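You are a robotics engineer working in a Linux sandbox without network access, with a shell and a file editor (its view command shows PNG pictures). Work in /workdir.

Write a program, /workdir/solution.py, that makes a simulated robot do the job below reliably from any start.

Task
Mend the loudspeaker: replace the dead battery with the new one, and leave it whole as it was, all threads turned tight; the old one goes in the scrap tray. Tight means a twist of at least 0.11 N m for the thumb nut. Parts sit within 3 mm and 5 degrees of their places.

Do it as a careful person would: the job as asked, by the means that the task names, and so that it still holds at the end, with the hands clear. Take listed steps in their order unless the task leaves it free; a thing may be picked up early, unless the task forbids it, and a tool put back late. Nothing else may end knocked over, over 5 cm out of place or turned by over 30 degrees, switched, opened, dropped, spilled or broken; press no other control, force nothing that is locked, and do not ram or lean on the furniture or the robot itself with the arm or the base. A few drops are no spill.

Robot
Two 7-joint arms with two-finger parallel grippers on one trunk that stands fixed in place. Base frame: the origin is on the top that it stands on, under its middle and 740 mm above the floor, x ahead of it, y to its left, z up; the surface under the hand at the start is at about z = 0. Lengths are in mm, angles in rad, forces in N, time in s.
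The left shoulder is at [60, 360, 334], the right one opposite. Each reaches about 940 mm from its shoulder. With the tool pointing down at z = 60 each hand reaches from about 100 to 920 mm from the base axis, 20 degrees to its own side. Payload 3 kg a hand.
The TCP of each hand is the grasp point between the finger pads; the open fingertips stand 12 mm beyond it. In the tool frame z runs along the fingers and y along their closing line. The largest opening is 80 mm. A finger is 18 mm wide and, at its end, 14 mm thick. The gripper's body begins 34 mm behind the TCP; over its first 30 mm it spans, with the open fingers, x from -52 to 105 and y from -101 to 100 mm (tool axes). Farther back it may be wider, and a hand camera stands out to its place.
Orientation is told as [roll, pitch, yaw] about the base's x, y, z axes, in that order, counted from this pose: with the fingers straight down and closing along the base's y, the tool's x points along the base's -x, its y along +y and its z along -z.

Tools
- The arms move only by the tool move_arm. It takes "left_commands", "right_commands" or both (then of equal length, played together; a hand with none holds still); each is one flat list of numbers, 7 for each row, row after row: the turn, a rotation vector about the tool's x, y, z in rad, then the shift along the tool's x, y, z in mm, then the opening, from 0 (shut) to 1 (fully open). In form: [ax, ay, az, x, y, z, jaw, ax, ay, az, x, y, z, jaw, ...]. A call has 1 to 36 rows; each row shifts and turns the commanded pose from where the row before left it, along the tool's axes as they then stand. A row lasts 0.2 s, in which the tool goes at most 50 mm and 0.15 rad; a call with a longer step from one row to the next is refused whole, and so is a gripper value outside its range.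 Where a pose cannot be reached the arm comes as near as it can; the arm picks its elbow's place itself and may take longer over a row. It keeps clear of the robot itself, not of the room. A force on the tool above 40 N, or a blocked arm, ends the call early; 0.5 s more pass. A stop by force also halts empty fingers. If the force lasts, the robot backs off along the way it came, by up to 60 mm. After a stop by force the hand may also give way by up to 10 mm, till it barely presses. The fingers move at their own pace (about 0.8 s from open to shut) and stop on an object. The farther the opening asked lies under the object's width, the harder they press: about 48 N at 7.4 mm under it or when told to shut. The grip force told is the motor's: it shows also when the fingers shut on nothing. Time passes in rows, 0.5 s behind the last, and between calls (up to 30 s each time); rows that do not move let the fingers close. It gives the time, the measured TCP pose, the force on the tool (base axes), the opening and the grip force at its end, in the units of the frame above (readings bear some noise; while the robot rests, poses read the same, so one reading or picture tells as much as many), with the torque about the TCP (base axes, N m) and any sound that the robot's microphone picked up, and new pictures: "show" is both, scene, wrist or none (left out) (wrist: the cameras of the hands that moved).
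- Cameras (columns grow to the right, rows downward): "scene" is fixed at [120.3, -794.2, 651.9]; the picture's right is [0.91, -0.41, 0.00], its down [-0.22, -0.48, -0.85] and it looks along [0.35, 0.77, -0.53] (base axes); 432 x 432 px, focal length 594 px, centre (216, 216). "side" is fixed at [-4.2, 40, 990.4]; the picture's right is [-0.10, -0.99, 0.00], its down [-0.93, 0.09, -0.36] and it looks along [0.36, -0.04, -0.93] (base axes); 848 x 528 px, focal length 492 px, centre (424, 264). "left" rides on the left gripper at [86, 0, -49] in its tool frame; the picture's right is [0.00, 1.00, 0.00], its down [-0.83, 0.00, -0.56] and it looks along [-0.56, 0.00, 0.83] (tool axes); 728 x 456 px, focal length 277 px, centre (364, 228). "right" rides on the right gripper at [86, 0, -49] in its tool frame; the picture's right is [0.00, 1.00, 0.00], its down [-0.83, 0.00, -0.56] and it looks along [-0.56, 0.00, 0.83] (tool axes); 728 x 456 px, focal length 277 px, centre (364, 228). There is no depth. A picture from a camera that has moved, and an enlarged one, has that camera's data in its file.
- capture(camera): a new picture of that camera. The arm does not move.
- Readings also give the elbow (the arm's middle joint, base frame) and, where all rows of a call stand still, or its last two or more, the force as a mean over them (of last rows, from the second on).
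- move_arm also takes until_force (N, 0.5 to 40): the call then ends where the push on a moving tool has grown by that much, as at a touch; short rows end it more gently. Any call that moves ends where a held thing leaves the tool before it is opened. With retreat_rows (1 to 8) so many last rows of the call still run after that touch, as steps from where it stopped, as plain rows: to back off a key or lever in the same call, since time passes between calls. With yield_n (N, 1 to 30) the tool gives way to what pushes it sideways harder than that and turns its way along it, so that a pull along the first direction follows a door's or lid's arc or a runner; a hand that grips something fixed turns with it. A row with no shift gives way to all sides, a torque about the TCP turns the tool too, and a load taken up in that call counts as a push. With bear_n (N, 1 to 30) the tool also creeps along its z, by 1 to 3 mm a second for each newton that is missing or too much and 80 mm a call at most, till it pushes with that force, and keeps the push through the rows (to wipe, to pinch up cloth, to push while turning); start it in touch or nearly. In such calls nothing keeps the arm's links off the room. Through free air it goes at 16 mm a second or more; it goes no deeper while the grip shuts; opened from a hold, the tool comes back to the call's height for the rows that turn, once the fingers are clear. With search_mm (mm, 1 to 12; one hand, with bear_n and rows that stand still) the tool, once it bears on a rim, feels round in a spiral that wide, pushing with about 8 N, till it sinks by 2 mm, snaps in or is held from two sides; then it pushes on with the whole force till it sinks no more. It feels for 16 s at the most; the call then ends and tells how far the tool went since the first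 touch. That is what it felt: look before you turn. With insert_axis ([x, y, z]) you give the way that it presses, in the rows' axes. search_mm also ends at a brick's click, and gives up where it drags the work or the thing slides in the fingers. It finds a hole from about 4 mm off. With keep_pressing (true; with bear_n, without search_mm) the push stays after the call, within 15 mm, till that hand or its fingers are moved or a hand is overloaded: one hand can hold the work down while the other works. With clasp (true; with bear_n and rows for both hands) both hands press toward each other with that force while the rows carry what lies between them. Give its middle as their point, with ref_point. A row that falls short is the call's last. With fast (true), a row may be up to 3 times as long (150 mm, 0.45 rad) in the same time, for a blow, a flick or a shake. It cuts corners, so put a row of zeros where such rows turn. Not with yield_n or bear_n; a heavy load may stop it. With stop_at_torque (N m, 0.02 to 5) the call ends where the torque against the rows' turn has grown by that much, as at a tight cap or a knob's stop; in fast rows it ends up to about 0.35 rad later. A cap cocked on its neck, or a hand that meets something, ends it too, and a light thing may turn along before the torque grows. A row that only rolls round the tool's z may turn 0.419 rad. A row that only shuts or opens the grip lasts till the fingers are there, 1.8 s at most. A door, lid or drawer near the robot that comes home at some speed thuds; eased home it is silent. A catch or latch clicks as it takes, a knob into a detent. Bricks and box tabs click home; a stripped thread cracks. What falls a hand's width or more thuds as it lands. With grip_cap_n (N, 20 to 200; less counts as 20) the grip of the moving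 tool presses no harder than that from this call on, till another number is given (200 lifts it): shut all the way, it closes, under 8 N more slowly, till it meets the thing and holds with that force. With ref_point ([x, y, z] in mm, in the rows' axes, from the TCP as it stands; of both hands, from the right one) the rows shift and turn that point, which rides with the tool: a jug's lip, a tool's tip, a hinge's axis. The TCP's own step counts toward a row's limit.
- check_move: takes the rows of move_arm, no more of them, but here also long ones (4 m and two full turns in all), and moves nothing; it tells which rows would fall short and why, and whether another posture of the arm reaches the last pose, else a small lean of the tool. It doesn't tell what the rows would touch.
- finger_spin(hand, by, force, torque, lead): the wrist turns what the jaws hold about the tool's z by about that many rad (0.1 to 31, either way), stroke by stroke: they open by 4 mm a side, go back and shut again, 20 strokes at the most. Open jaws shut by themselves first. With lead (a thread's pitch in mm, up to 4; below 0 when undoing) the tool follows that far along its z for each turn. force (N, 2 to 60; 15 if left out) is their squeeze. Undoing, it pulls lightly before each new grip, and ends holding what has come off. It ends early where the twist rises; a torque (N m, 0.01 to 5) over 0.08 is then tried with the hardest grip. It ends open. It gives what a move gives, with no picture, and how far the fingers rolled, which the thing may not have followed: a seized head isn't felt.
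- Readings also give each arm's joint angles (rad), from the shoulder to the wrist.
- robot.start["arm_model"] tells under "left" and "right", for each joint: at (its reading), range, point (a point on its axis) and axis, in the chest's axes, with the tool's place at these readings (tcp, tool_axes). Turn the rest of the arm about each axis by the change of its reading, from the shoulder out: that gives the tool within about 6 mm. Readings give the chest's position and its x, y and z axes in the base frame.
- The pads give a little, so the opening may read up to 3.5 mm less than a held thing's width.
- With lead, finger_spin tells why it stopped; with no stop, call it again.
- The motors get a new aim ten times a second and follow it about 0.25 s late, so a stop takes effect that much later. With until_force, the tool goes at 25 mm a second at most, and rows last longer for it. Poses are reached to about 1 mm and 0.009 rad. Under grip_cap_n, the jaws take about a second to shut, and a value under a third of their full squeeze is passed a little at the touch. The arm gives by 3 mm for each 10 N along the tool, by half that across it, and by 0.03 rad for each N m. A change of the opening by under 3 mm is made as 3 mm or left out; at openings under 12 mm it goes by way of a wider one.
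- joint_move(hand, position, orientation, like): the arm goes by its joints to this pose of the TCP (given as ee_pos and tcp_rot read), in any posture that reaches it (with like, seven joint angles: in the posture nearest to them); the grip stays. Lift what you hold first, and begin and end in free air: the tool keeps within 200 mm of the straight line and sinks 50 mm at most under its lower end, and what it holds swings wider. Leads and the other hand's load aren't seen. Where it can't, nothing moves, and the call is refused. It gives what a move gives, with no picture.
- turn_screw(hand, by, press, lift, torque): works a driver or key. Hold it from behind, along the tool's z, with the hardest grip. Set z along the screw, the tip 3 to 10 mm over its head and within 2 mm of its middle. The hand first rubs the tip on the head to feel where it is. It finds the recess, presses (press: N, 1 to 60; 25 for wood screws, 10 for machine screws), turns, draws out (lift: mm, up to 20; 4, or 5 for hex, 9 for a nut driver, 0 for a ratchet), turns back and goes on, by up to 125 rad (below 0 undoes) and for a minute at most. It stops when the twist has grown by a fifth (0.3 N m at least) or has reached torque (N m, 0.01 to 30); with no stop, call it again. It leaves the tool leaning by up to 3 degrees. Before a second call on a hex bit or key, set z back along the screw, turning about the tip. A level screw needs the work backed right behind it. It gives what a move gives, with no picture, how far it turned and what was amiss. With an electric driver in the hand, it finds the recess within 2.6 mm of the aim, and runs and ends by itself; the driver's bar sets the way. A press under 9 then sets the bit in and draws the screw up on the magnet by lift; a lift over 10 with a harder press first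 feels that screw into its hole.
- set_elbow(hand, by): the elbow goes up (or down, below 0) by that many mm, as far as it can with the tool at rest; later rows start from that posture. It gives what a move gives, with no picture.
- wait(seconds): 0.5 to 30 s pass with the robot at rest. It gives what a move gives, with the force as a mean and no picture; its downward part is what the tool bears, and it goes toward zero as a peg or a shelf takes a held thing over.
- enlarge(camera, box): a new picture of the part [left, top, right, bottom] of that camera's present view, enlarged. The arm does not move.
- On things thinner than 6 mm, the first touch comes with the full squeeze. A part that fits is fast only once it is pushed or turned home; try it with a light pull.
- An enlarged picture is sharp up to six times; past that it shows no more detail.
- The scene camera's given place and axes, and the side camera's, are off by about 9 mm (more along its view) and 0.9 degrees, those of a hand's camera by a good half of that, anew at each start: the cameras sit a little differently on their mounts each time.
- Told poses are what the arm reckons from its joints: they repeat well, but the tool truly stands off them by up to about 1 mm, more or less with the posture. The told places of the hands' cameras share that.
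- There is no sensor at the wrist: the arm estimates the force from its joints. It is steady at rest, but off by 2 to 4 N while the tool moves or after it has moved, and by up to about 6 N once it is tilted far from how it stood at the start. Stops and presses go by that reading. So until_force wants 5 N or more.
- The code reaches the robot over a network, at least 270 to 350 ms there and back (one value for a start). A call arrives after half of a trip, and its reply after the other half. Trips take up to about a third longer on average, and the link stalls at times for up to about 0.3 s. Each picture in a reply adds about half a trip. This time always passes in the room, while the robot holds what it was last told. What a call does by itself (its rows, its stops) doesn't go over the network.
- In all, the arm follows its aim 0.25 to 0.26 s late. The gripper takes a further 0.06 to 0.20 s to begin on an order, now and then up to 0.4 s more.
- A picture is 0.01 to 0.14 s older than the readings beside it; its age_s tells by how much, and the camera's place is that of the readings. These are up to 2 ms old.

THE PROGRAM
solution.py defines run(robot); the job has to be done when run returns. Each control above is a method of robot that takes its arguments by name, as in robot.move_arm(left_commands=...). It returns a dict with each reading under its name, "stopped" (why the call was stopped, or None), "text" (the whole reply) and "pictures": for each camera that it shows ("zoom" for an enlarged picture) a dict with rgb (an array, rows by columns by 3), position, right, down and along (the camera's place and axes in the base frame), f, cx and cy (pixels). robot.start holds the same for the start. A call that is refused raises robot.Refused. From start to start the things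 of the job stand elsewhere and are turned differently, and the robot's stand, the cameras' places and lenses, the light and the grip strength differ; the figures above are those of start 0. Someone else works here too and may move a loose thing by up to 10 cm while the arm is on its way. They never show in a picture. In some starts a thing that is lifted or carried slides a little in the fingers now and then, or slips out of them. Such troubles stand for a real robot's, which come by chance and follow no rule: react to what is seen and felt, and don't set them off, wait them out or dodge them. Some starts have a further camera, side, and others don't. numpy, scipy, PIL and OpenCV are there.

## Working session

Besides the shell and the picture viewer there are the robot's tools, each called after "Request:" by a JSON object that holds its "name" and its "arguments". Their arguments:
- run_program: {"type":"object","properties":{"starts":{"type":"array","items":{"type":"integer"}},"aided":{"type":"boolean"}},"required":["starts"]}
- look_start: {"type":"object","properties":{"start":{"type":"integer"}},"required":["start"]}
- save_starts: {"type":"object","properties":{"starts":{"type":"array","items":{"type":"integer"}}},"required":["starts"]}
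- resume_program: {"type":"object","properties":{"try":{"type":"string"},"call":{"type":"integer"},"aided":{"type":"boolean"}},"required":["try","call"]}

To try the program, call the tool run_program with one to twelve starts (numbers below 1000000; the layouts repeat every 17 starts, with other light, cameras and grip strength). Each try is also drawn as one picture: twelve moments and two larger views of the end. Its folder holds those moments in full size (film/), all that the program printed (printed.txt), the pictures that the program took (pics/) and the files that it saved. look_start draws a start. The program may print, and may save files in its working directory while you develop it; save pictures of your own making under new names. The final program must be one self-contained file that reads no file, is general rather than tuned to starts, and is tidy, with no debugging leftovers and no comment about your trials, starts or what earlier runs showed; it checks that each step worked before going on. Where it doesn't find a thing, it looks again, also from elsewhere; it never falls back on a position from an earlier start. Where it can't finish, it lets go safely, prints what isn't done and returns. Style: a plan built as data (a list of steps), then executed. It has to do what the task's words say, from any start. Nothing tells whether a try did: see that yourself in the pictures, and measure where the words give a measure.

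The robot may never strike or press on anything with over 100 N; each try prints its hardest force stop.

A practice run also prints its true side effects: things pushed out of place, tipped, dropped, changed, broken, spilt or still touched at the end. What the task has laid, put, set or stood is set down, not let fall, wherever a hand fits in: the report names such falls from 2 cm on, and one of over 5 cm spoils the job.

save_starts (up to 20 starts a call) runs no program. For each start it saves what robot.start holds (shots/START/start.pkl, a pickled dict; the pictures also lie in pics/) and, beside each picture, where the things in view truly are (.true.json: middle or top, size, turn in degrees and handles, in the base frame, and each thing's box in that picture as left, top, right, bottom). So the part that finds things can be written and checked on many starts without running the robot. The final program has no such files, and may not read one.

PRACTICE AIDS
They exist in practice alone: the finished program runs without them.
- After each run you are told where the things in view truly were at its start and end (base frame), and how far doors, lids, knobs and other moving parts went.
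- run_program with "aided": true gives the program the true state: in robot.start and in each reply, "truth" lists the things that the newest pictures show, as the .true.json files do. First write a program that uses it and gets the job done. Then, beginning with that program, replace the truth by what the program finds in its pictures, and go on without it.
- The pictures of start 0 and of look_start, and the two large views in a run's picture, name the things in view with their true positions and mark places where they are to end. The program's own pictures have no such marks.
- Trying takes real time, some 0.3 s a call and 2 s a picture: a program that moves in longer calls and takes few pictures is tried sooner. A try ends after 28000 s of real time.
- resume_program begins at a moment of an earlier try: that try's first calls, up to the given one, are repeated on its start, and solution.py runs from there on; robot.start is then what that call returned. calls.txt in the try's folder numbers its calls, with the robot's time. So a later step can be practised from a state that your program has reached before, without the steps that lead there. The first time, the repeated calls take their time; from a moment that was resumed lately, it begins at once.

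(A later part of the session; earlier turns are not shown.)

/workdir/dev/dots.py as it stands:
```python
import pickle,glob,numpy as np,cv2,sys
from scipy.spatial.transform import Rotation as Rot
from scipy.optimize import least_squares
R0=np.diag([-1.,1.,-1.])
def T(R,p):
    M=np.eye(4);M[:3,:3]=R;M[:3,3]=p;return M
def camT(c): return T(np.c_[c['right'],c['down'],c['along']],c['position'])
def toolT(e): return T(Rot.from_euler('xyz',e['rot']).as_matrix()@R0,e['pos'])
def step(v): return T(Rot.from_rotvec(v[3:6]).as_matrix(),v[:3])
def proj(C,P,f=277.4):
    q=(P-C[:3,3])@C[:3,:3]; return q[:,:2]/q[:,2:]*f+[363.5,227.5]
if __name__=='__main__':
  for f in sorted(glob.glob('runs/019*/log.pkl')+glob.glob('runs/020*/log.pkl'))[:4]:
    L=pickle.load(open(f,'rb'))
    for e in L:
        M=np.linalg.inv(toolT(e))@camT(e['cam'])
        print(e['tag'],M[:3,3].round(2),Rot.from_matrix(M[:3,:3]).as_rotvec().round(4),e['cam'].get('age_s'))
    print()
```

```bash
cd /workdir && cat src/e_arm.py src/f_hand.py
```

```text
# ---------------------------------------------------------------- the arms

SHOULDERS = {"left": np.array([60.0, 360.0]), "right": np.array([60.0, -360.0])}
WRIST_MIDDLE, WRIST_PLAY = .785, 2.62  # the hand's yaw, counted from the direction in which the arm reaches
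FULLY_OPEN = 80.0


class Arm:
    """One arm. aim is the pose that it has been told to take, tool the one that it reads."""

    def __init__(self, robot, side):
        self.robot, self.side = robot, side
        self.read(robot.start)
        self.aim, self.opening = self.tool, min(self.width, FULLY_OPEN)

    def read(self, reply):
        turn = Rotation.from_euler("xyz", reply[self.side + "_tcp_rot"]).as_matrix()
        self.tool = frame(turn, reply[self.side + "_ee_pos"]) @ FINGERS_DOWN
        self.width, self.reply = reply[self.side + "_width"], reply

    def middle_yaw(self, pose):
        x, y = pose[:2, 3] - SHOULDERS[self.side]
        return math.atan2(y, x) + WRIST_MIDDLE

    def yaw(self, pose):
        """The hand's yaw, counted within the wrist's range."""
        middle = self.middle_yaw(pose)
        return middle + wrap(yaw_of(pose @ FINGERS_DOWN) - middle)

    def reaches(self, pose, farthest=790):
        return (260 < math.dist(pose[:2, 3], SHOULDERS[self.side]) < farthest
                and abs(self.yaw(pose) - self.middle_yaw(pose)) < WRIST_PLAY)

    def coordinates(self, pose):
        """The hand's position, its yaw, and the lean that is left."""
        yaw = self.yaw(pose)
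        return np.r_[pose[:3, 3], yaw, step_of(flat(yaw=-yaw) @ pose @ FINGERS_DOWN)[3:5]]

    def line(self, start, goal, pace=40.0, turn=.14):
        """The poses from start to goal, at most pace mm and turn rad apart."""
        start, goal = self.coordinates(start), self.coordinates(goal)
        change = goal - start
        count = math.ceil(max(np.linalg.norm(change[:3]) / pace, np.linalg.norm(change[3:]) / turn, 1))
        return [flat(*at[:4]) @ nudge([0, 0, 0, at[4], at[5], 0]) @ FINGERS_DOWN
                for at in np.linspace(start, goal, count + 1)[1:]]

    def roll(self, angle, rise=0.0, turn=.41):
        """The poses that turn the hand about its own axis, counter-clockwise as seen from above."""
        shares = np.linspace(0, 1, math.ceil(abs(angle) / turn) + 1)[1:]
        return [self.aim @ nudge([0, 0, -rise * share, 0, 0, -angle * share]) for share in shares]

    def follow(self, poses, openings=None, **options):
        """Moves through the poses, one a row. Gives why it stopped, or None if it went all the way."""
        openings = np.broadcast_to(self.opening if openings is None else openings, len(poses))
        for first in range(0, len(poses), 36):
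            rows = []
            for pose, self.opening in zip(poses[first:first + 36], openings[first:]):
                step = step_of(inverse(self.aim) @ pose)
                rows += [*step[3:], *step[:3], self.opening / FULLY_OPEN]
                self.aim = pose
            shown = options.get("show", "none") if first + 36 >= len(poses) else "none"
            commands = {self.side + "_commands": np.round(rows, 6).tolist()}
            self.read(self.robot.move_arm(**{**options, **commands, "show": shown}))
            if self.reply["stopped"] or "bear_n" in options or "out of reach" in self.reply["text"]:
                self.aim = self.tool
            if self.reply["stopped"]:
                return self.reply["stopped"]
        return None

    def settle(self):
        """In free air the reading shows the aim, with some scatter."""
        self.aim = self.aim @ nudge(step_of(inverse(self.aim) @ self.tool) / 2)

    def heard(self, sound):
        return any(line.startswith("heard") and sound in line for line in self.reply["text"].splitlines())


# ---------------------------------------------------------------- looking, taking and setting down

LOOK_HEIGHT, FINGER_ROOM = 60.0, 10.0


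def lookout(x, y, yaw=QUARTER, z=320.0):
    """A pose above everything on the bench, from which the camera looks down on (x, y)."""
    return flat(x, y, 0, yaw) @ hand_pose(-.1 * z, 0, z, 0, .3)


class Bench:
    """Where everything is, as far as the hand camera has shown it."""

    def __init__(self):
        self.ground = np.full(GROUND.shape[:2], TALLEST, np.float32)
        self.speaker = flat()
        self.stack = [SHELL, DEAD_CELL, BOARD, PLATE, *NUTS, COVER]
        self.loose = {}

    def place_of(self, part):
        return self.speaker @ part.seat if part in self.stack else self.loose.get(part)

    def things(self, without=None):
        """The pose and size of each thing that is not on the map of the ground."""
        return ([(self.speaker, size) for size in JIG_SIZES]
                + [(self.speaker @ flat(x), (8, 8, STUD_TOP)) for x in (-STUD_X, STUD_X)]
                + [(self.place_of(part), part.size) for part in [*self.stack, *self.loose] if part is not without])

    def room(self, without=None, on_ground=True):
        heights = self.ground * on_ground
        for pose, size in self.things(without):
            stamp(heights, pose, size)
        return Room(heights)

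    def spot(self, view, part):
        """Looks for a loose part in a picture and notes its place. Gives whether it was seen."""
        last = self.loose.get(part)
        others = self.room(part, on_ground=last is not None)
        poses = [pose for pose in search(view, part) if others.fits([pose], np.zeros((1, 3)), 5)[0]]
        if not poses:
            return False
        pose = poses[0] if last is None else min(poses, key=lambda pose: apart(pose, last))
        turned = last is not None and abs(wrap(yaw_of(pose) - yaw_of(last))) > QUARTER
        self.loose[part] = pose @ flat(yaw=math.pi * turned)
        return True


class Hand:
    """The right hand with its camera. held is the part in it, hold that part's pose in the tool frame."""

    def __init__(self, robot):
        self.arm, self.bench = Arm(robot, "right"), Bench()
        self.eye = Eye(robot.start["pictures"]["right"], self.arm.tool)
        self.held = self.hold = self.held_width = self.bias = None

    def feel(self, poses, openings=None, **options):
        """Moves, and gives whether a touch or a twist ended the move."""
        reason = self.arm.follow(poses, openings, **options)
        if self.held and self.arm.width < self.held_width - 4:
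            part, self.held = self.held, None
            self.bench.loose[part] = levelled(self.arm.tool @ self.hold, 0)
            raise Setback(f"the {part.name} slipped out of the fingers")
        return bool(reason)

    def move(self, poses, openings=None, **options):
        if self.feel(poses, openings, **options):
            raise Setback("the arm was stopped: " + self.arm.reply["stopped"])

    def look(self, poses=(), openings=None):
        """Moves through the poses and takes a picture."""
        self.move([*poses, poses[-1] if poses else self.arm.aim], openings, show="wrist")
        return View(self.arm.reply["pictures"]["right"], self.arm.tool, self.eye)

    def look_from(self, goal, opening=None):
        """Goes up, across at the lowest height that is clear, and down to the goal; takes a picture there."""
        arm, room = self.arm, self.bench.room()
        opening = arm.opening if opening is None else opening
        points, pace = gripper_points(max(opening, arm.width)), 45
        if self.held:
            points, pace = np.vstack([points, carry(self.hold, underside(self.held, -5))]), 25
        for height in np.arange(max(arm.aim[2, 3], goal[2, 3]), 500, 6):
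            start, end = raised(arm.aim, height - arm.aim[2, 3]), raised(goal, height - goal[2, 3])
            if room.fits(arm.line(start, end, 8), points, 12).all():
                break
        up, onward = arm.line(arm.aim, start, pace / 2), [start, *arm.line(start, end, pace), end, *arm.line(end, goal, pace)]
        view = self.look(up + onward, [arm.opening] * len(up) + [opening] * (len(onward) + 1))
        arm.settle()
        return view

    def survey(self):
        """Looks over the bench for loose things that have been moved."""
        x, y = self.bench.speaker[:2, 3]
        view = self.look_from(lookout(x - 15, y - 80, z=380), FULLY_OPEN)
        for part in list(self.bench.loose):
            self.bench.spot(view, part)

    def find(self, part):
        """Looks for a part from one place after another, first round where it was last."""
        x, y = self.bench.loose.get(part, self.bench.speaker)[:2, 3]
        x, y = np.clip(x, 220, 480), np.clip(y, -250, 300)
        for pose in (lookout(x, y), lookout(x, y, 0), lookout(x, y, math.pi), lookout(x, y - 220), lookout(x, y + 150)):
            if self.bench.spot(self.look_from(pose, FULLY_OPEN), part):
                return
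        raise Setback(f"the {part.name} is nowhere to be seen")

    def choose_grip(self, part, to_fit, favourite):
        """The grip on a loose part that leaves the most room; one that suits the speaker if it is to be fitted."""
        room, costs = self.bench.room(part), []
        for number, grip in enumerate(part.grips):
            pose, points = self.bench.loose[part] @ grip.pose, gripper_points(grip.width + FINGER_ROOM)
            costs.append(room.cost([pose], points, {-20: 10, -10: 10, -5: 10, 0: 10, 2.5: 4, 5: 2, 10: .5})[0]
                         + 100 * (not self.arm.reaches(pose)) + 3 * (to_fit and not grip.suits)
                         + .01 * number - (grip is favourite))
        return part.grips[np.argmin(costs)]

    def inspect(self, part, to_fit=False):
        """Finds a loose part and measures its place from close by. Gives the grip to take it with."""
        bench, grip = self.bench, None
        if part not in bench.loose:
            self.find(part)
        for _ in range(6):
            expected, grip = bench.loose[part], self.choose_grip(part, to_fit, grip)
            view = self.look_from(raised(expected @ grip.pose, LOOK_HEIGHT), FULLY_OPEN)
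            pose, agreement = refine([view], part, expected, reaches=(30, 14, 6, 3, 3))
            if agreement < .55:
                self.find(part)
                continue
            turned = part is NEW_CELL and label_side(view, pose) < 0
            bench.loose[part] = pose @ flat(yaw=math.pi * turned)
            if not turned and apart(pose, expected) < 10 and self.choose_grip(part, to_fit, grip) is grip:
                return grip
        raise Setback(f"the {part.name}'s place could not be measured")

    def inspect_speaker(self, part):
        """Measures the speaker's place, by a part that sits in it."""
        bench = self.bench
        expected = bench.place_of(part)
        pose = raised(expected @ part.grips[0].pose, LOOK_HEIGHT) if part.grips else expected @ hand_pose(0, 65, 110, QUARTER)
        found, agreement = refine([self.look_from(pose, FULLY_OPEN)], part, expected)
        if agreement < .55 or apart(found, expected) > 4:
            raise Setback(f"the {part.name} does not sit in its place")
        bench.speaker = levelled(found @ inverse(part.seat), 0)

    def grasp(self, part, pose, grip):
        """Comes down from the looking height and shuts the fingers on a part."""
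        arm, goal = self.arm, pose @ grip.pose
        above = raised(goal, LOOK_HEIGHT)
        self.move([arm.aim, *arm.line(arm.aim, above), *arm.line(above, goal, 5)], grip.width + FINGER_ROOM, until_force=12)
        view = self.look([arm.aim], 0)
        pose, agreement = refine([view], part, pose)
        if abs(arm.width + .8 - grip.width) > 3 or agreement < .3:
            self.move([arm.aim], grip.width + FINGER_ROOM)
            raise Setback(f"the fingers missed the {part.name}")
        self.take_up(view, part, pose)

    def take_up(self, view, part, pose):
        """Notes how a part lies in the fingers, and by how much a picture alone would misjudge that."""
        self.held, self.hold, self.held_width = part, inverse(view.tool) @ pose, self.arm.width
        self.bias = inverse(refine([view], part, pose, FREE_SPREAD)[0]) @ pose
        self.bench.loose.pop(part, None)
        self.bench.stack = [other for other in self.bench.stack if other is not part]

    def check_hold(self, view):
        """Measures how the part lies in the fingers now."""
        expected = view.tool @ self.hold @ inverse(self.bias)
        pose, agreement = refine([view], self.held, expected, FREE_SPREAD, (30, 14, 6, 3, 3))
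        if agreement > .3:
            self.hold = inverse(view.tool) @ pose @ self.bias

    def lower(self, target, clearance):
        """Brings the held part down on the target till it touches. Gives how far above the target it stopped."""
        arm = self.arm
        self.check_hold(self.look_from(raised(target, clearance) @ inverse(self.hold)))
        goal = target @ inverse(self.hold)
        above, near, below = (raised(goal, height) for height in (clearance, 5, -5))
        self.feel([*arm.line(arm.aim, above), above, *arm.line(above, near, 4), *arm.line(near, below, 1.5)], until_force=8)
        if self.height_above(target) > 1.5:
            self.feel(arm.line(arm.aim, below, 2), until_force=10)
        return self.height_above(target)

    def height_above(self, target):
        return (self.arm.tool @ self.hold)[2, 3] - target[2, 3]

    def let_go(self):
        """Opens the fingers. Gives the pose in which the part was left."""
        pose, self.held = self.arm.tool @ self.hold, None
        self.move([self.arm.aim], min(self.arm.width + FINGER_ROOM, FULLY_OPEN))
        return pose

    def free_places(self):
        """Places on the table for the held part where it can also be taken up again, the best first."""
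        arm, part, room = self.arm, self.held, self.bench.room()
        holds, yaw = [inverse(self.hold), part.grips[0].pose], yaw_of(self.bench.speaker)
        turns = (0, -1, 1, 2)
        places = [flat(x, y, 0, yaw + turn * QUARTER) for x in range(190, 500, 15) for y in range(-250, 480, 15) for turn in turns]
        places = np.array([place for place in places if all(arm.reaches(place @ hold, 760) for hold in holds)])
        hands = np.vstack([carry(hold, gripper_points(arm.width + FINGER_ROOM)) for hold in holds])
        costs = (room.cost(places, underside(part), {7.5: 5000, 15: 500, 25: 250, 35: 100})
                 + room.cost(places, hands, {2.5: 3000, 10: 400, 20: 80})
                 + [apart(place, self.bench.speaker) + 30 * abs(wrap(yaw_of(place) - yaw_of(arm.tool @ self.hold))) for place in places])
        return places[np.argsort(costs)]

    def lay_aside(self):
        """Sets the held part down on the table."""
        part, places = self.held, self.free_places()
        for _ in range(3):
            if self.lower(places[0], 55) < 4:
                self.bench.loose[part] = levelled(self.let_go(), 0)
                view = self.look(self.arm.line(self.arm.aim, raised(self.arm.aim, LOOK_HEIGHT)))
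                pose, agreement = refine([view], part, self.bench.loose[part])
                if agreement < .5:
                    raise Setback(f"the {part.name} does not lie where it was put")
                self.bench.loose[part] = pose
                return
            places = [place for place in places if apart(place, places[0]) > 130]
        raise Setback(f"no place was free for the {part.name}")

    def fetch(self, part):
        """Takes a loose part in a grip that suits the speaker, by way of a better place if need be."""
        for _ in range(3):
            grip = self.inspect(part, to_fit=True)
            self.grasp(part, self.bench.loose[part], grip)
            if grip.suits:
                return
            self.lay_aside()
        raise Setback(f"the {part.name} could not be gripped the right way")
```

```bash
cd /workdir && cat src/g_job.py src/z_debug.py dev/lib.py dev/kin.py
```

```text
# ---------------------------------------------------------------- the steps

STROKE, NUT_OPENING = 4.6, 27.0
ATTEMPTS = 5


def fold_away(hand, _):
    """Lifts both hands clear of the bench and parks the left one."""
    idle = Arm(hand.arm.robot, "left")
    for arm, park in ((idle, hand_pose(250, 470, 700, .5)), (hand.arm, None)):
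        top = flat(-30, 0, max(380 - arm.aim[2, 3], 0)) @ arm.aim
        if arm.follow(arm.line(arm.aim, top) + ([] if park is None else arm.line(top, park)), FULLY_OPEN):
            raise Setback(f"the {arm.side} arm was stopped")


def find_speaker(hand):
    """Gives a picture that shows the closed speaker, and its cover's pose."""
    for pose in (lookout(300, -20, z=380), lookout(300, 150, z=380), lookout(330, 80, 0, 380), lookout(300, -200, z=380)):
        view = hand.look_from(pose)
        hand.eye.learn_table(view)
        for cover in search(view, COVER, COVER.seat[2, 3]):
            return view, cover @ flat(yaw=math.pi * (wrap(yaw_of(cover)) > 0))
    raise Setback("the speaker is nowhere to be seen")


def map_bench(hand, _):
    """Finds the speaker, calibrates the camera on it, and maps what stands round it."""
    arm, bench = hand.arm, hand.bench
    overview, cover = find_speaker(hand)
    poses = [cover @ hand_pose(x, 0, 116, yaw) for x, yaw in ((0, math.pi), (0, -QUARTER), (0, QUARTER), (70, QUARTER))]
    close_views = [hand.look_from(poses[0])] + [hand.look(arm.line(arm.aim, pose)) for pose in poses[1:]]
    cover = hand.eye.calibrate(close_views + [overview], cover)
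    if cover is None:
        raise Setback("the pictures of the speaker do not agree")
    bench.speaker = levelled(cover, 0)
    x, y = cover[:2, 3]
    views = [hand.look_from(lookout(x, y - 40, 0, 380)), hand.look_from(hand_pose(x + 200, y - 100, 380, math.pi)), overview]
    for part in (TRAY, NEW_CELL):
        any(bench.spot(view, part) for view in views)
    bench.ground = carve(views, bench.things())


def take_out(hand, part):
    """Grips a part that sits in the speaker."""
    hand.inspect_speaker(part)
    hand.grasp(part, hand.bench.place_of(part), part.grips[0])


def unclip(hand):
    """Pulls the cover off while its side pressure holds the shell against the jig's rim."""
    arm, sideways = hand.arm, hand.bench.speaker[:3, 1]
    start = arm.aim
    for force in (9, 14, 20):
        hand.feel(arm.line(start, frame(np.eye(3), 14 * sideways) @ start, 1), until_force=force)
        for _ in range(12):
            hand.move([raised(arm.aim, 1)])
            if arm.heard("pop"):
                hand.move(arm.line(arm.aim, raised(start, 5)))
                return
            if arm.tool[2, 3] > start[2, 3] + 2.5:
                break
        hand.move(arm.line(arm.aim, start, 2))
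    hand.let_go()
    hand.bench.stack.append(COVER)
    raise Setback("the cover did not come off")


def stroke(hand, nut, height, way, **options):
    """Takes a new grip on a nut with its underside at that height and turns it: off (way 1) or on (way -1).

    Gives how far it turned, and whether it met resistance."""
    arm, stud = hand.arm, hand.bench.speaker @ nut.seat
    first = arm.middle_yaw(stud) - way * STROKE / 2
    hand.move([arm.aim, *arm.roll(first - arm.yaw(arm.aim))], NUT_OPENING)
    arm.settle()
    hand.move(arm.line(arm.aim, hand_pose(*stud[:2, 3], height + nut.grips[0].pose[2, 3], first)))
    rise = np.clip(height + way * STROKE * THREAD_PITCH / (2 * math.pi), stud[2, 3], NUT_ON_STUD) - height
    resisted = hand.feel([arm.aim, *arm.roll(way * STROKE, rise)], 0, **options)
    if abs(arm.width - 16.7) > 3:
        raise Setback(f"the fingers missed the {nut.name}")
    return abs(arm.yaw(arm.tool) - first), resisted


def plate_height(view, bench, nut):
    plate = refine([view], PLATE, bench.place_of(PLATE), (2, 2, 3, .02, .04, .02))[0]
    return (plate @ flat(nut.seat[0, 3], 0, PLATE.size[2]))[2, 3]


def unscrew(hand, nut):
    """Turns a nut till it lifts off without the speaker."""
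    arm, bench = hand.arm, hand.bench
    hand.inspect_speaker(PLATE)
    stud = bench.place_of(nut)
    grip = hand_pose(*stud[:2, 3], stud[2, 3] + nut.grips[0].pose[2, 3], arm.middle_yaw(stud) - STROKE / 2)
    hand.look_from(raised(grip, 30), NUT_OPENING)
    hand.move(arm.line(arm.aim, grip, 5), until_force=12)
    turned = 0.0
    while turned < 2 * THREAD_TURN:
        turned += stroke(hand, nut, min(stud[2, 3] + turned * THREAD_PITCH / (2 * math.pi), NUT_ON_STUD), 1)[0]
        if turned > THREAD_TURN + 2:
            before, after = hand.look(), hand.look([raised(arm.aim, 3.5)])
            if plate_height(after, bench, nut) - plate_height(before, bench, nut) < 1.5:
                resting = refine([before], nut, levelled(stud, NUT_ON_STUD))[0]
                return hand.take_up(after, nut, after.tool @ inverse(before.tool) @ resting)
            hand.move([raised(arm.aim, -3.5)])
    raise Setback(f"the {nut.name} did not come off")


def remove(hand, part):
    """Takes a part off the speaker and lays it on the table."""
    if part not in hand.bench.stack:
        hand.inspect(part)
        return
    hand.survey()
    if part in NUTS:
        unscrew(hand, part)
    else:
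        take_out(hand, part)
    if part is COVER:
        unclip(hand)
    hand.lay_aside()


def scrap(hand, part):
    """Lays a part in the scrap tray."""
    bench = hand.bench
    hand.find(TRAY)
    if part in bench.stack:
        take_out(hand, part)
    else:
        grip = hand.inspect(part)
        hand.grasp(part, bench.loose[part], grip)
    target = levelled(flat(*bench.loose[TRAY][:2, 3]) @ flat(yaw=yaw_of(bench.speaker)), TRAY_FLOOR)
    view = hand.look_from(raised(target, 70) @ inverse(hand.hold))
    tray, agreement = refine([view], TRAY, bench.loose[TRAY], reaches=(30, 14, 8))
    if agreement < .4 or apart(tray, target) > 12:
        raise Setback("the scrap tray has been moved")
    if hand.lower(target, 30) > 4:
        raise Setback(f"the {part.name} did not reach the tray's floor")
    left = levelled(hand.let_go(), TRAY_FLOOR)
    if refine([hand.look_from(raised(hand.arm.aim, LOOK_HEIGHT))], part, left)[1] < .4:
        bench.loose[part] = left
        raise Setback(f"the {part.name} does not lie in the tray")


def bring(hand, part):
    """Measures the speaker's place by its topmost flat part, then fetches the part that comes next."""
    hand.inspect_speaker([below for below in hand.bench.stack if below in (SHELL, BOARD, PLATE)][-1])
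    hand.fetch(part)


def insert(hand, part, target, tolerance=1.5):
    """Lowers the held part into the speaker, feeling round for the way in if it stands on an edge."""
    gap = hand.lower(target, max(part.entry - target[2, 3], 0) + 10)
    if gap > tolerance:
        hand.feel([hand.arm.aim] * 2, bear_n=8, search_mm=4)
        hand.feel(hand.arm.line(hand.arm.aim, raised(hand.arm.aim, -gap - 4), 2), until_force=8)
        if hand.height_above(target) > tolerance:
            raise Setback(f"the {part.name} did not go into its place")


def fit(hand, part):
    """Lays a part in its place in the speaker."""
    if part not in hand.bench.stack:
        bring(hand, part)
        insert(hand, part, hand.bench.speaker @ part.seat)
        hand.let_go()
        hand.bench.stack.append(part)
    hand.inspect_speaker(part)


def screw_on(hand, nut):
    """Sets a nut on its stud, runs it down and turns it tight."""
    arm, bench = hand.arm, hand.bench
    if nut not in bench.stack:
        bring(hand, nut)
        stud = bench.speaker @ nut.seat
        yaw = arm.middle_yaw(stud) + STROKE / 2 - yaw_of(inverse(hand.hold) @ FINGERS_DOWN)
        insert(hand, nut, flat(*stud[:2, 3], NUT_ON_STUD, yaw), 1.2)
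        hand.let_go()
        bench.stack.append(nut)
    turned, seat = 0.0, nut.seat[2, 3]
    for _ in range(16):
        height = max(NUT_ON_STUD - turned * THREAD_PITCH / (2 * math.pi), seat)
        angle, resisted = stroke(hand, nut, height, -1, stop_at_torque=.2)
        turned += angle
        if resisted and turned > THREAD_TURN - 4:
            break
    else:
        raise Setback(f"the {nut.name} does not run down")
    hand.move([arm.aim, *arm.roll(arm.middle_yaw(arm.aim) + 1 - arm.yaw(arm.aim))], NUT_OPENING)
    hand.move([arm.aim], 0)
    if not hand.feel(arm.roll(-2, turn=.06), stop_at_torque=.25):
        raise Setback(f"the {nut.name} does not get tight")
    hand.move([arm.aim], NUT_OPENING)


def clip_on(hand, cover):
    """Sets the cover on the shell and pushes it home."""
    arm, bench = hand.arm, hand.bench
    if cover not in bench.stack:
        bring(hand, cover)
        target = bench.speaker @ cover.seat
        insert(hand, cover, target, 5)
        hand.feel(arm.line(arm.aim, raised(arm.aim, -14), 1), until_force=25)
        hand.move([raised(arm.aim, 1)])
        hand.let_go()
        bench.stack.append(cover)
    hand.inspect_speaker(cover)


def stand_back(hand, _):
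    hand.survey()


Step = namedtuple("Step", "aim action part")
PLAN = [
    Step("lift the hands clear", fold_away, None),
    Step("find the speaker and map the bench", map_bench, None),
    Step("take off the cover", remove, COVER),
    *[Step(f"unscrew the {nut.name}", remove, nut) for nut in NUTS],
    Step("take out the driver plate", remove, PLATE),
    Step("take out the board", remove, BOARD),
    Step("put the dead battery in the scrap tray", scrap, DEAD_CELL),
    Step("put in the new battery", fit, NEW_CELL),
    Step("put back the board", fit, BOARD),
    Step("put back the driver plate", fit, PLATE),
    *[Step(f"screw the {nut.name} tight", screw_on, nut) for nut in NUTS],
    Step("clip the cover on", clip_on, COVER),
    Step("stand back", stand_back, None),
]


def carry_out(step, hand, refused):
    """Tries a step till it has worked, each time with an empty hand. Gives whether it did."""
    for _ in range(ATTEMPTS):
        try:
            if hand.held:
                hand.lay_aside()
            step.action(hand, step.part)
            return True
        except (Setback, refused) as trouble:
            print(f"While trying to {step.aim}: {trouble}.")
    return False


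def run(robot):
    hand = Hand(robot)
    for number, step in enumerate(PLAN):
        if not carry_out(step, hand, robot.Refused):
            print("Not done: " + "; ".join(rest.aim for rest in PLAN[number:]) + ".")
            return
    print("The loudspeaker is mended.")


# ================================================================ development only
import sys, pickle, time, traceback
_run = run
_LOG = dict(views=[], fits=[], moves=[])
def _p(pose): return "(%.1f %.1f %.1f | %.1f t%.1f)" % (*pose[:3, 3], math.degrees(yaw_of(pose)), math.degrees(tilt_of(pose)))
def _caller(n=2):
    return ">".join(f.name for f in traceback.extract_stack()[:-n] if f.name not in ("run", "_w", "<module>", "<listcomp>", "move", "feel", "follow", "carry_out", "main") and f.filename == _caller.__code__.co_filename)
def _hook(owner, name, after):
    old = getattr(owner, name) if owner else globals()[name]
    def _w(*a, **k):
        r = old(*a, **k); after(r, *a, **k); return r
    setattr(owner, name, _w) if owner else globals().__setitem__(name, _w)
_N = [0]
def _read(r, arm, reply):
    if reply is arm.robot.start: return
    _N[0] += 1; s = arm.side
    ex = [l[:150] for l in reply["text"].split("\n") if not l.startswith(("left_", "right_", "left j", "right j", "time_s", "chest", "stops so", "picture"))]
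    d = (arm.tool - arm.aim)[:3, 3]
    _LOG["moves"].append((_N[0], _caller(), arm.aim, arm.tool, reply[s + "_joint angles"], reply["stopped"]))
    print("#%d t%.0f %s %s d%s F%s Tz%.2f w%.1f" % (_N[0], reply["time_s"], _caller(), _p(arm.tool @ FINGERS_DOWN), d.round(1).tolist(), reply[s + "_wrist_force"], reply[s + "_ft_torque"][2], arm.width), *ex)
    if reply.get("truth"): _LOG["truth"] = reply["truth"]
def _view(r, view, picture, tool, eye):
    view.n = len(_LOG["views"])
    _LOG["views"].append(dict(call=_N[0], tag=_caller(), jpg=cv2.imencode(".png", picture["rgb"])[1], cam={k: picture[k] for k in picture if k != "rgb"}, tool=tool, truth=_LOG.pop("truth", None)))
    _LOG["eye"] = eye
def _refine(r, views, part, pose, *a, **k):
    c = _caller()
    if "search" in c: return
    _LOG["fits"].append(dict(view=views[0].n, part=part.name, prior=pose, pose=r[0], agreement=r[1], tag=c))
    t = ""
    for o in _LOG["views"][views[0].n]["truth"] or []:
        if "centre" in o and o["name"].split()[-1] == part.name.split()[-1] and np.linalg.norm(np.array(o["centre"][:2]) - r[0][:2, 3]) < 25: t += " TRUE %s %s %s z%s" % (o["centre"][:2], o["yaw"], o.get("tilt"), o["foot_top_z"][0])
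    print("     fit v%d %s %s -> %s a%.2f%s" % (views[0].n, part.name, _p(pose), _p(r[0]), r[1], t))
_hook(Arm, "read", _read); _hook(View, "__init__", _view); _hook(None, "refine", _refine)
_hook(Bench, "spot", lambda r, b, v, p: print("     spot v%d %s %s" % (v.n, p.name, _p(b.loose[p]) if r else "NOT SEEN")))
_hook(Hand, "lower", lambda r, h, *a: print("     gap %.1f" % r))
_hook(Hand, "choose_grip", lambda r, h, p, *a: print("     grip", [g is r for g in p.grips].index(True), r.suits))
_carry = carry_out
def carry_out(step, hand, refused):
    print("==", step.aim); _LOG["hand"] = hand
    return _carry(step, hand, refused)
def run(robot):
    real = sys.stdout; sys.stdout = open("out.txt", "w", buffering=1); t0 = time.process_time()
    try:
        _run(robot)
    except Exception:
        print("CRASH", traceback.format_exc())
    h = _LOG.pop("hand"); e = _LOG.pop("eye", None)
    pickle.dump(dict(_LOG, mount=h.eye.mount, table=h.eye.table_colour, ground=h.bench.ground.astype(np.int16)), open("log.pkl", "wb"))
    sys.stdout.flush(); sys.stdout = real
    L = open("out.txt").read().splitlines()
    print("\n".join([l[:160] for l in L if l.startswith(("While", "Not done", "The loud", "CRASH"))][:12]), "cpu %.0f" % (time.process_time() - t0))
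import sys,time,pickle,glob,os; sys.path.insert(0,'dev')
exec(''.join(open('src/'+f).read() for f in sorted(os.listdir('src')) if f[0] in 'abcdefg'))
import dots
np.set_printoptions(suppress=True,linewidth=170,legacy='1.25')
NOM=frame(Rotation.from_rotvec([-0.468,-0.468,1.5196]).as_matrix(),[86.0,0,-48.3])
_c=open('dev/cal.py').read(); exec(_c[_c.index('def draw'):_c.index('def shapefit')])
_c=open('dev/shapes.py').read(); exec(_c[_c.index('def joint'):_c.rindex('if __name__')])
def crop(v,items,pad=15,W=560,reach=3):
    q=np.vstack([v.project(carry(p,e[0].points)) for e,p in items]); a=np.clip(q.min(0)-pad,0,v.size-2).astype(int); b=np.clip(q.max(0)+pad,a+2,v.size).astype(int)
    return draw(v,items,reach=reach,box=(*a,*b),scale=max(1,min(6,int(W/max(b-a)))))
def survey_set(f):
    L=pickle.load(open(f,'rb')); eye=Eye(L[0]['cam'],dots.toolT(L[0]))
    mk=lambda e:View(dict(e['cam'],rgb=e['rgb']),dots.toolT(e),eye)
    v=mk(L[1]); eye.learn_table(v); V=[mk(e) for e in L]
    T={o['name']:flat(*o['centre'][:2],o['foot_top_z'][0],np.radians(o['yaw'])) for e in L for o in e['truth'] if 'centre' in o}
    cov=eye.calibrate(V[3:],T['grille cover'])
    return V,T,cov
SETS=sorted(glob.glob('runs/019*/log.pkl')+glob.glob('runs/02[01]*/log.pkl'))
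PARTS={p.name:p for p in (COVER,*NUTS,PLATE,BOARD,DEAD_CELL,NEW_CELL,SHELL,TRAY)}
class Log:
    def __init__(s,run):
        s.dir=glob.glob('runs/'+run+'*')[0] if not os.path.isdir('runs/'+run) else 'runs/'+run
        s.L=pickle.load(open(s.dir+'/log.pkl','rb')); s.eye=Eye.__new__(Eye); s.eye.mount=s.L['mount']; s.eye.table_colour=s.L['table']; s.fits=s.L['fits']
    def view(s,n):
        e=s.L['views'][n]; v=View(dict(e['cam'],rgb=cv2.imdecode(e['jpg'],1)),e['tool'],s.eye); v.n=n; v.tag=e['tag']; v.truth=e['truth']; return v
    def fit(s,n,k=0): return [f for f in s.fits if f['view']==n][k]
    def crop(s,n,k=0,**kw):
        f=s.fit(n,k); im=crop(s.view(n),[(PARTS[f['part']].edges,f['pose'])],**kw).copy(); cv2.putText(im,'%s v%d %.2f'%(s.dir[5:],n,f['agreement']),(3,16),0,.5,(0,0,255),1); return im
    def raw(s,n): return cv2.imdecode(s.L['views'][n]['jpg'],1)[...,::-1].copy()
import pickle
_s=pickle.load(open('shots/0/start.pkl','rb')); AM=_s['arm_model']['right']; CH=np.array(_s['chest position'])
def fk(q):
    T=np.eye(4); pts=[]
    for a,p,ax,v in zip(AM['at'],AM['point'],AM['axis'],q):
        p=np.array(p); pts.append(carry(T,p[None])[0]+CH); R=Rotation.from_rotvec(np.array(ax)/np.linalg.norm(ax)*(v-a)).as_matrix(); T=T@frame(R,p-R@p)
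    return pts
def swivel(q):
    p=fk(q); s,e,w=p[0],p[3],p[4]; u=(w-s)/np.linalg.norm(w-s); up=np.array([0,0,1.])-u*u[2]; up/=np.linalg.norm(up); d=e-s
    return math.atan2(d@np.cross(u,up),d@up),e,np.linalg.norm(w-s)
```

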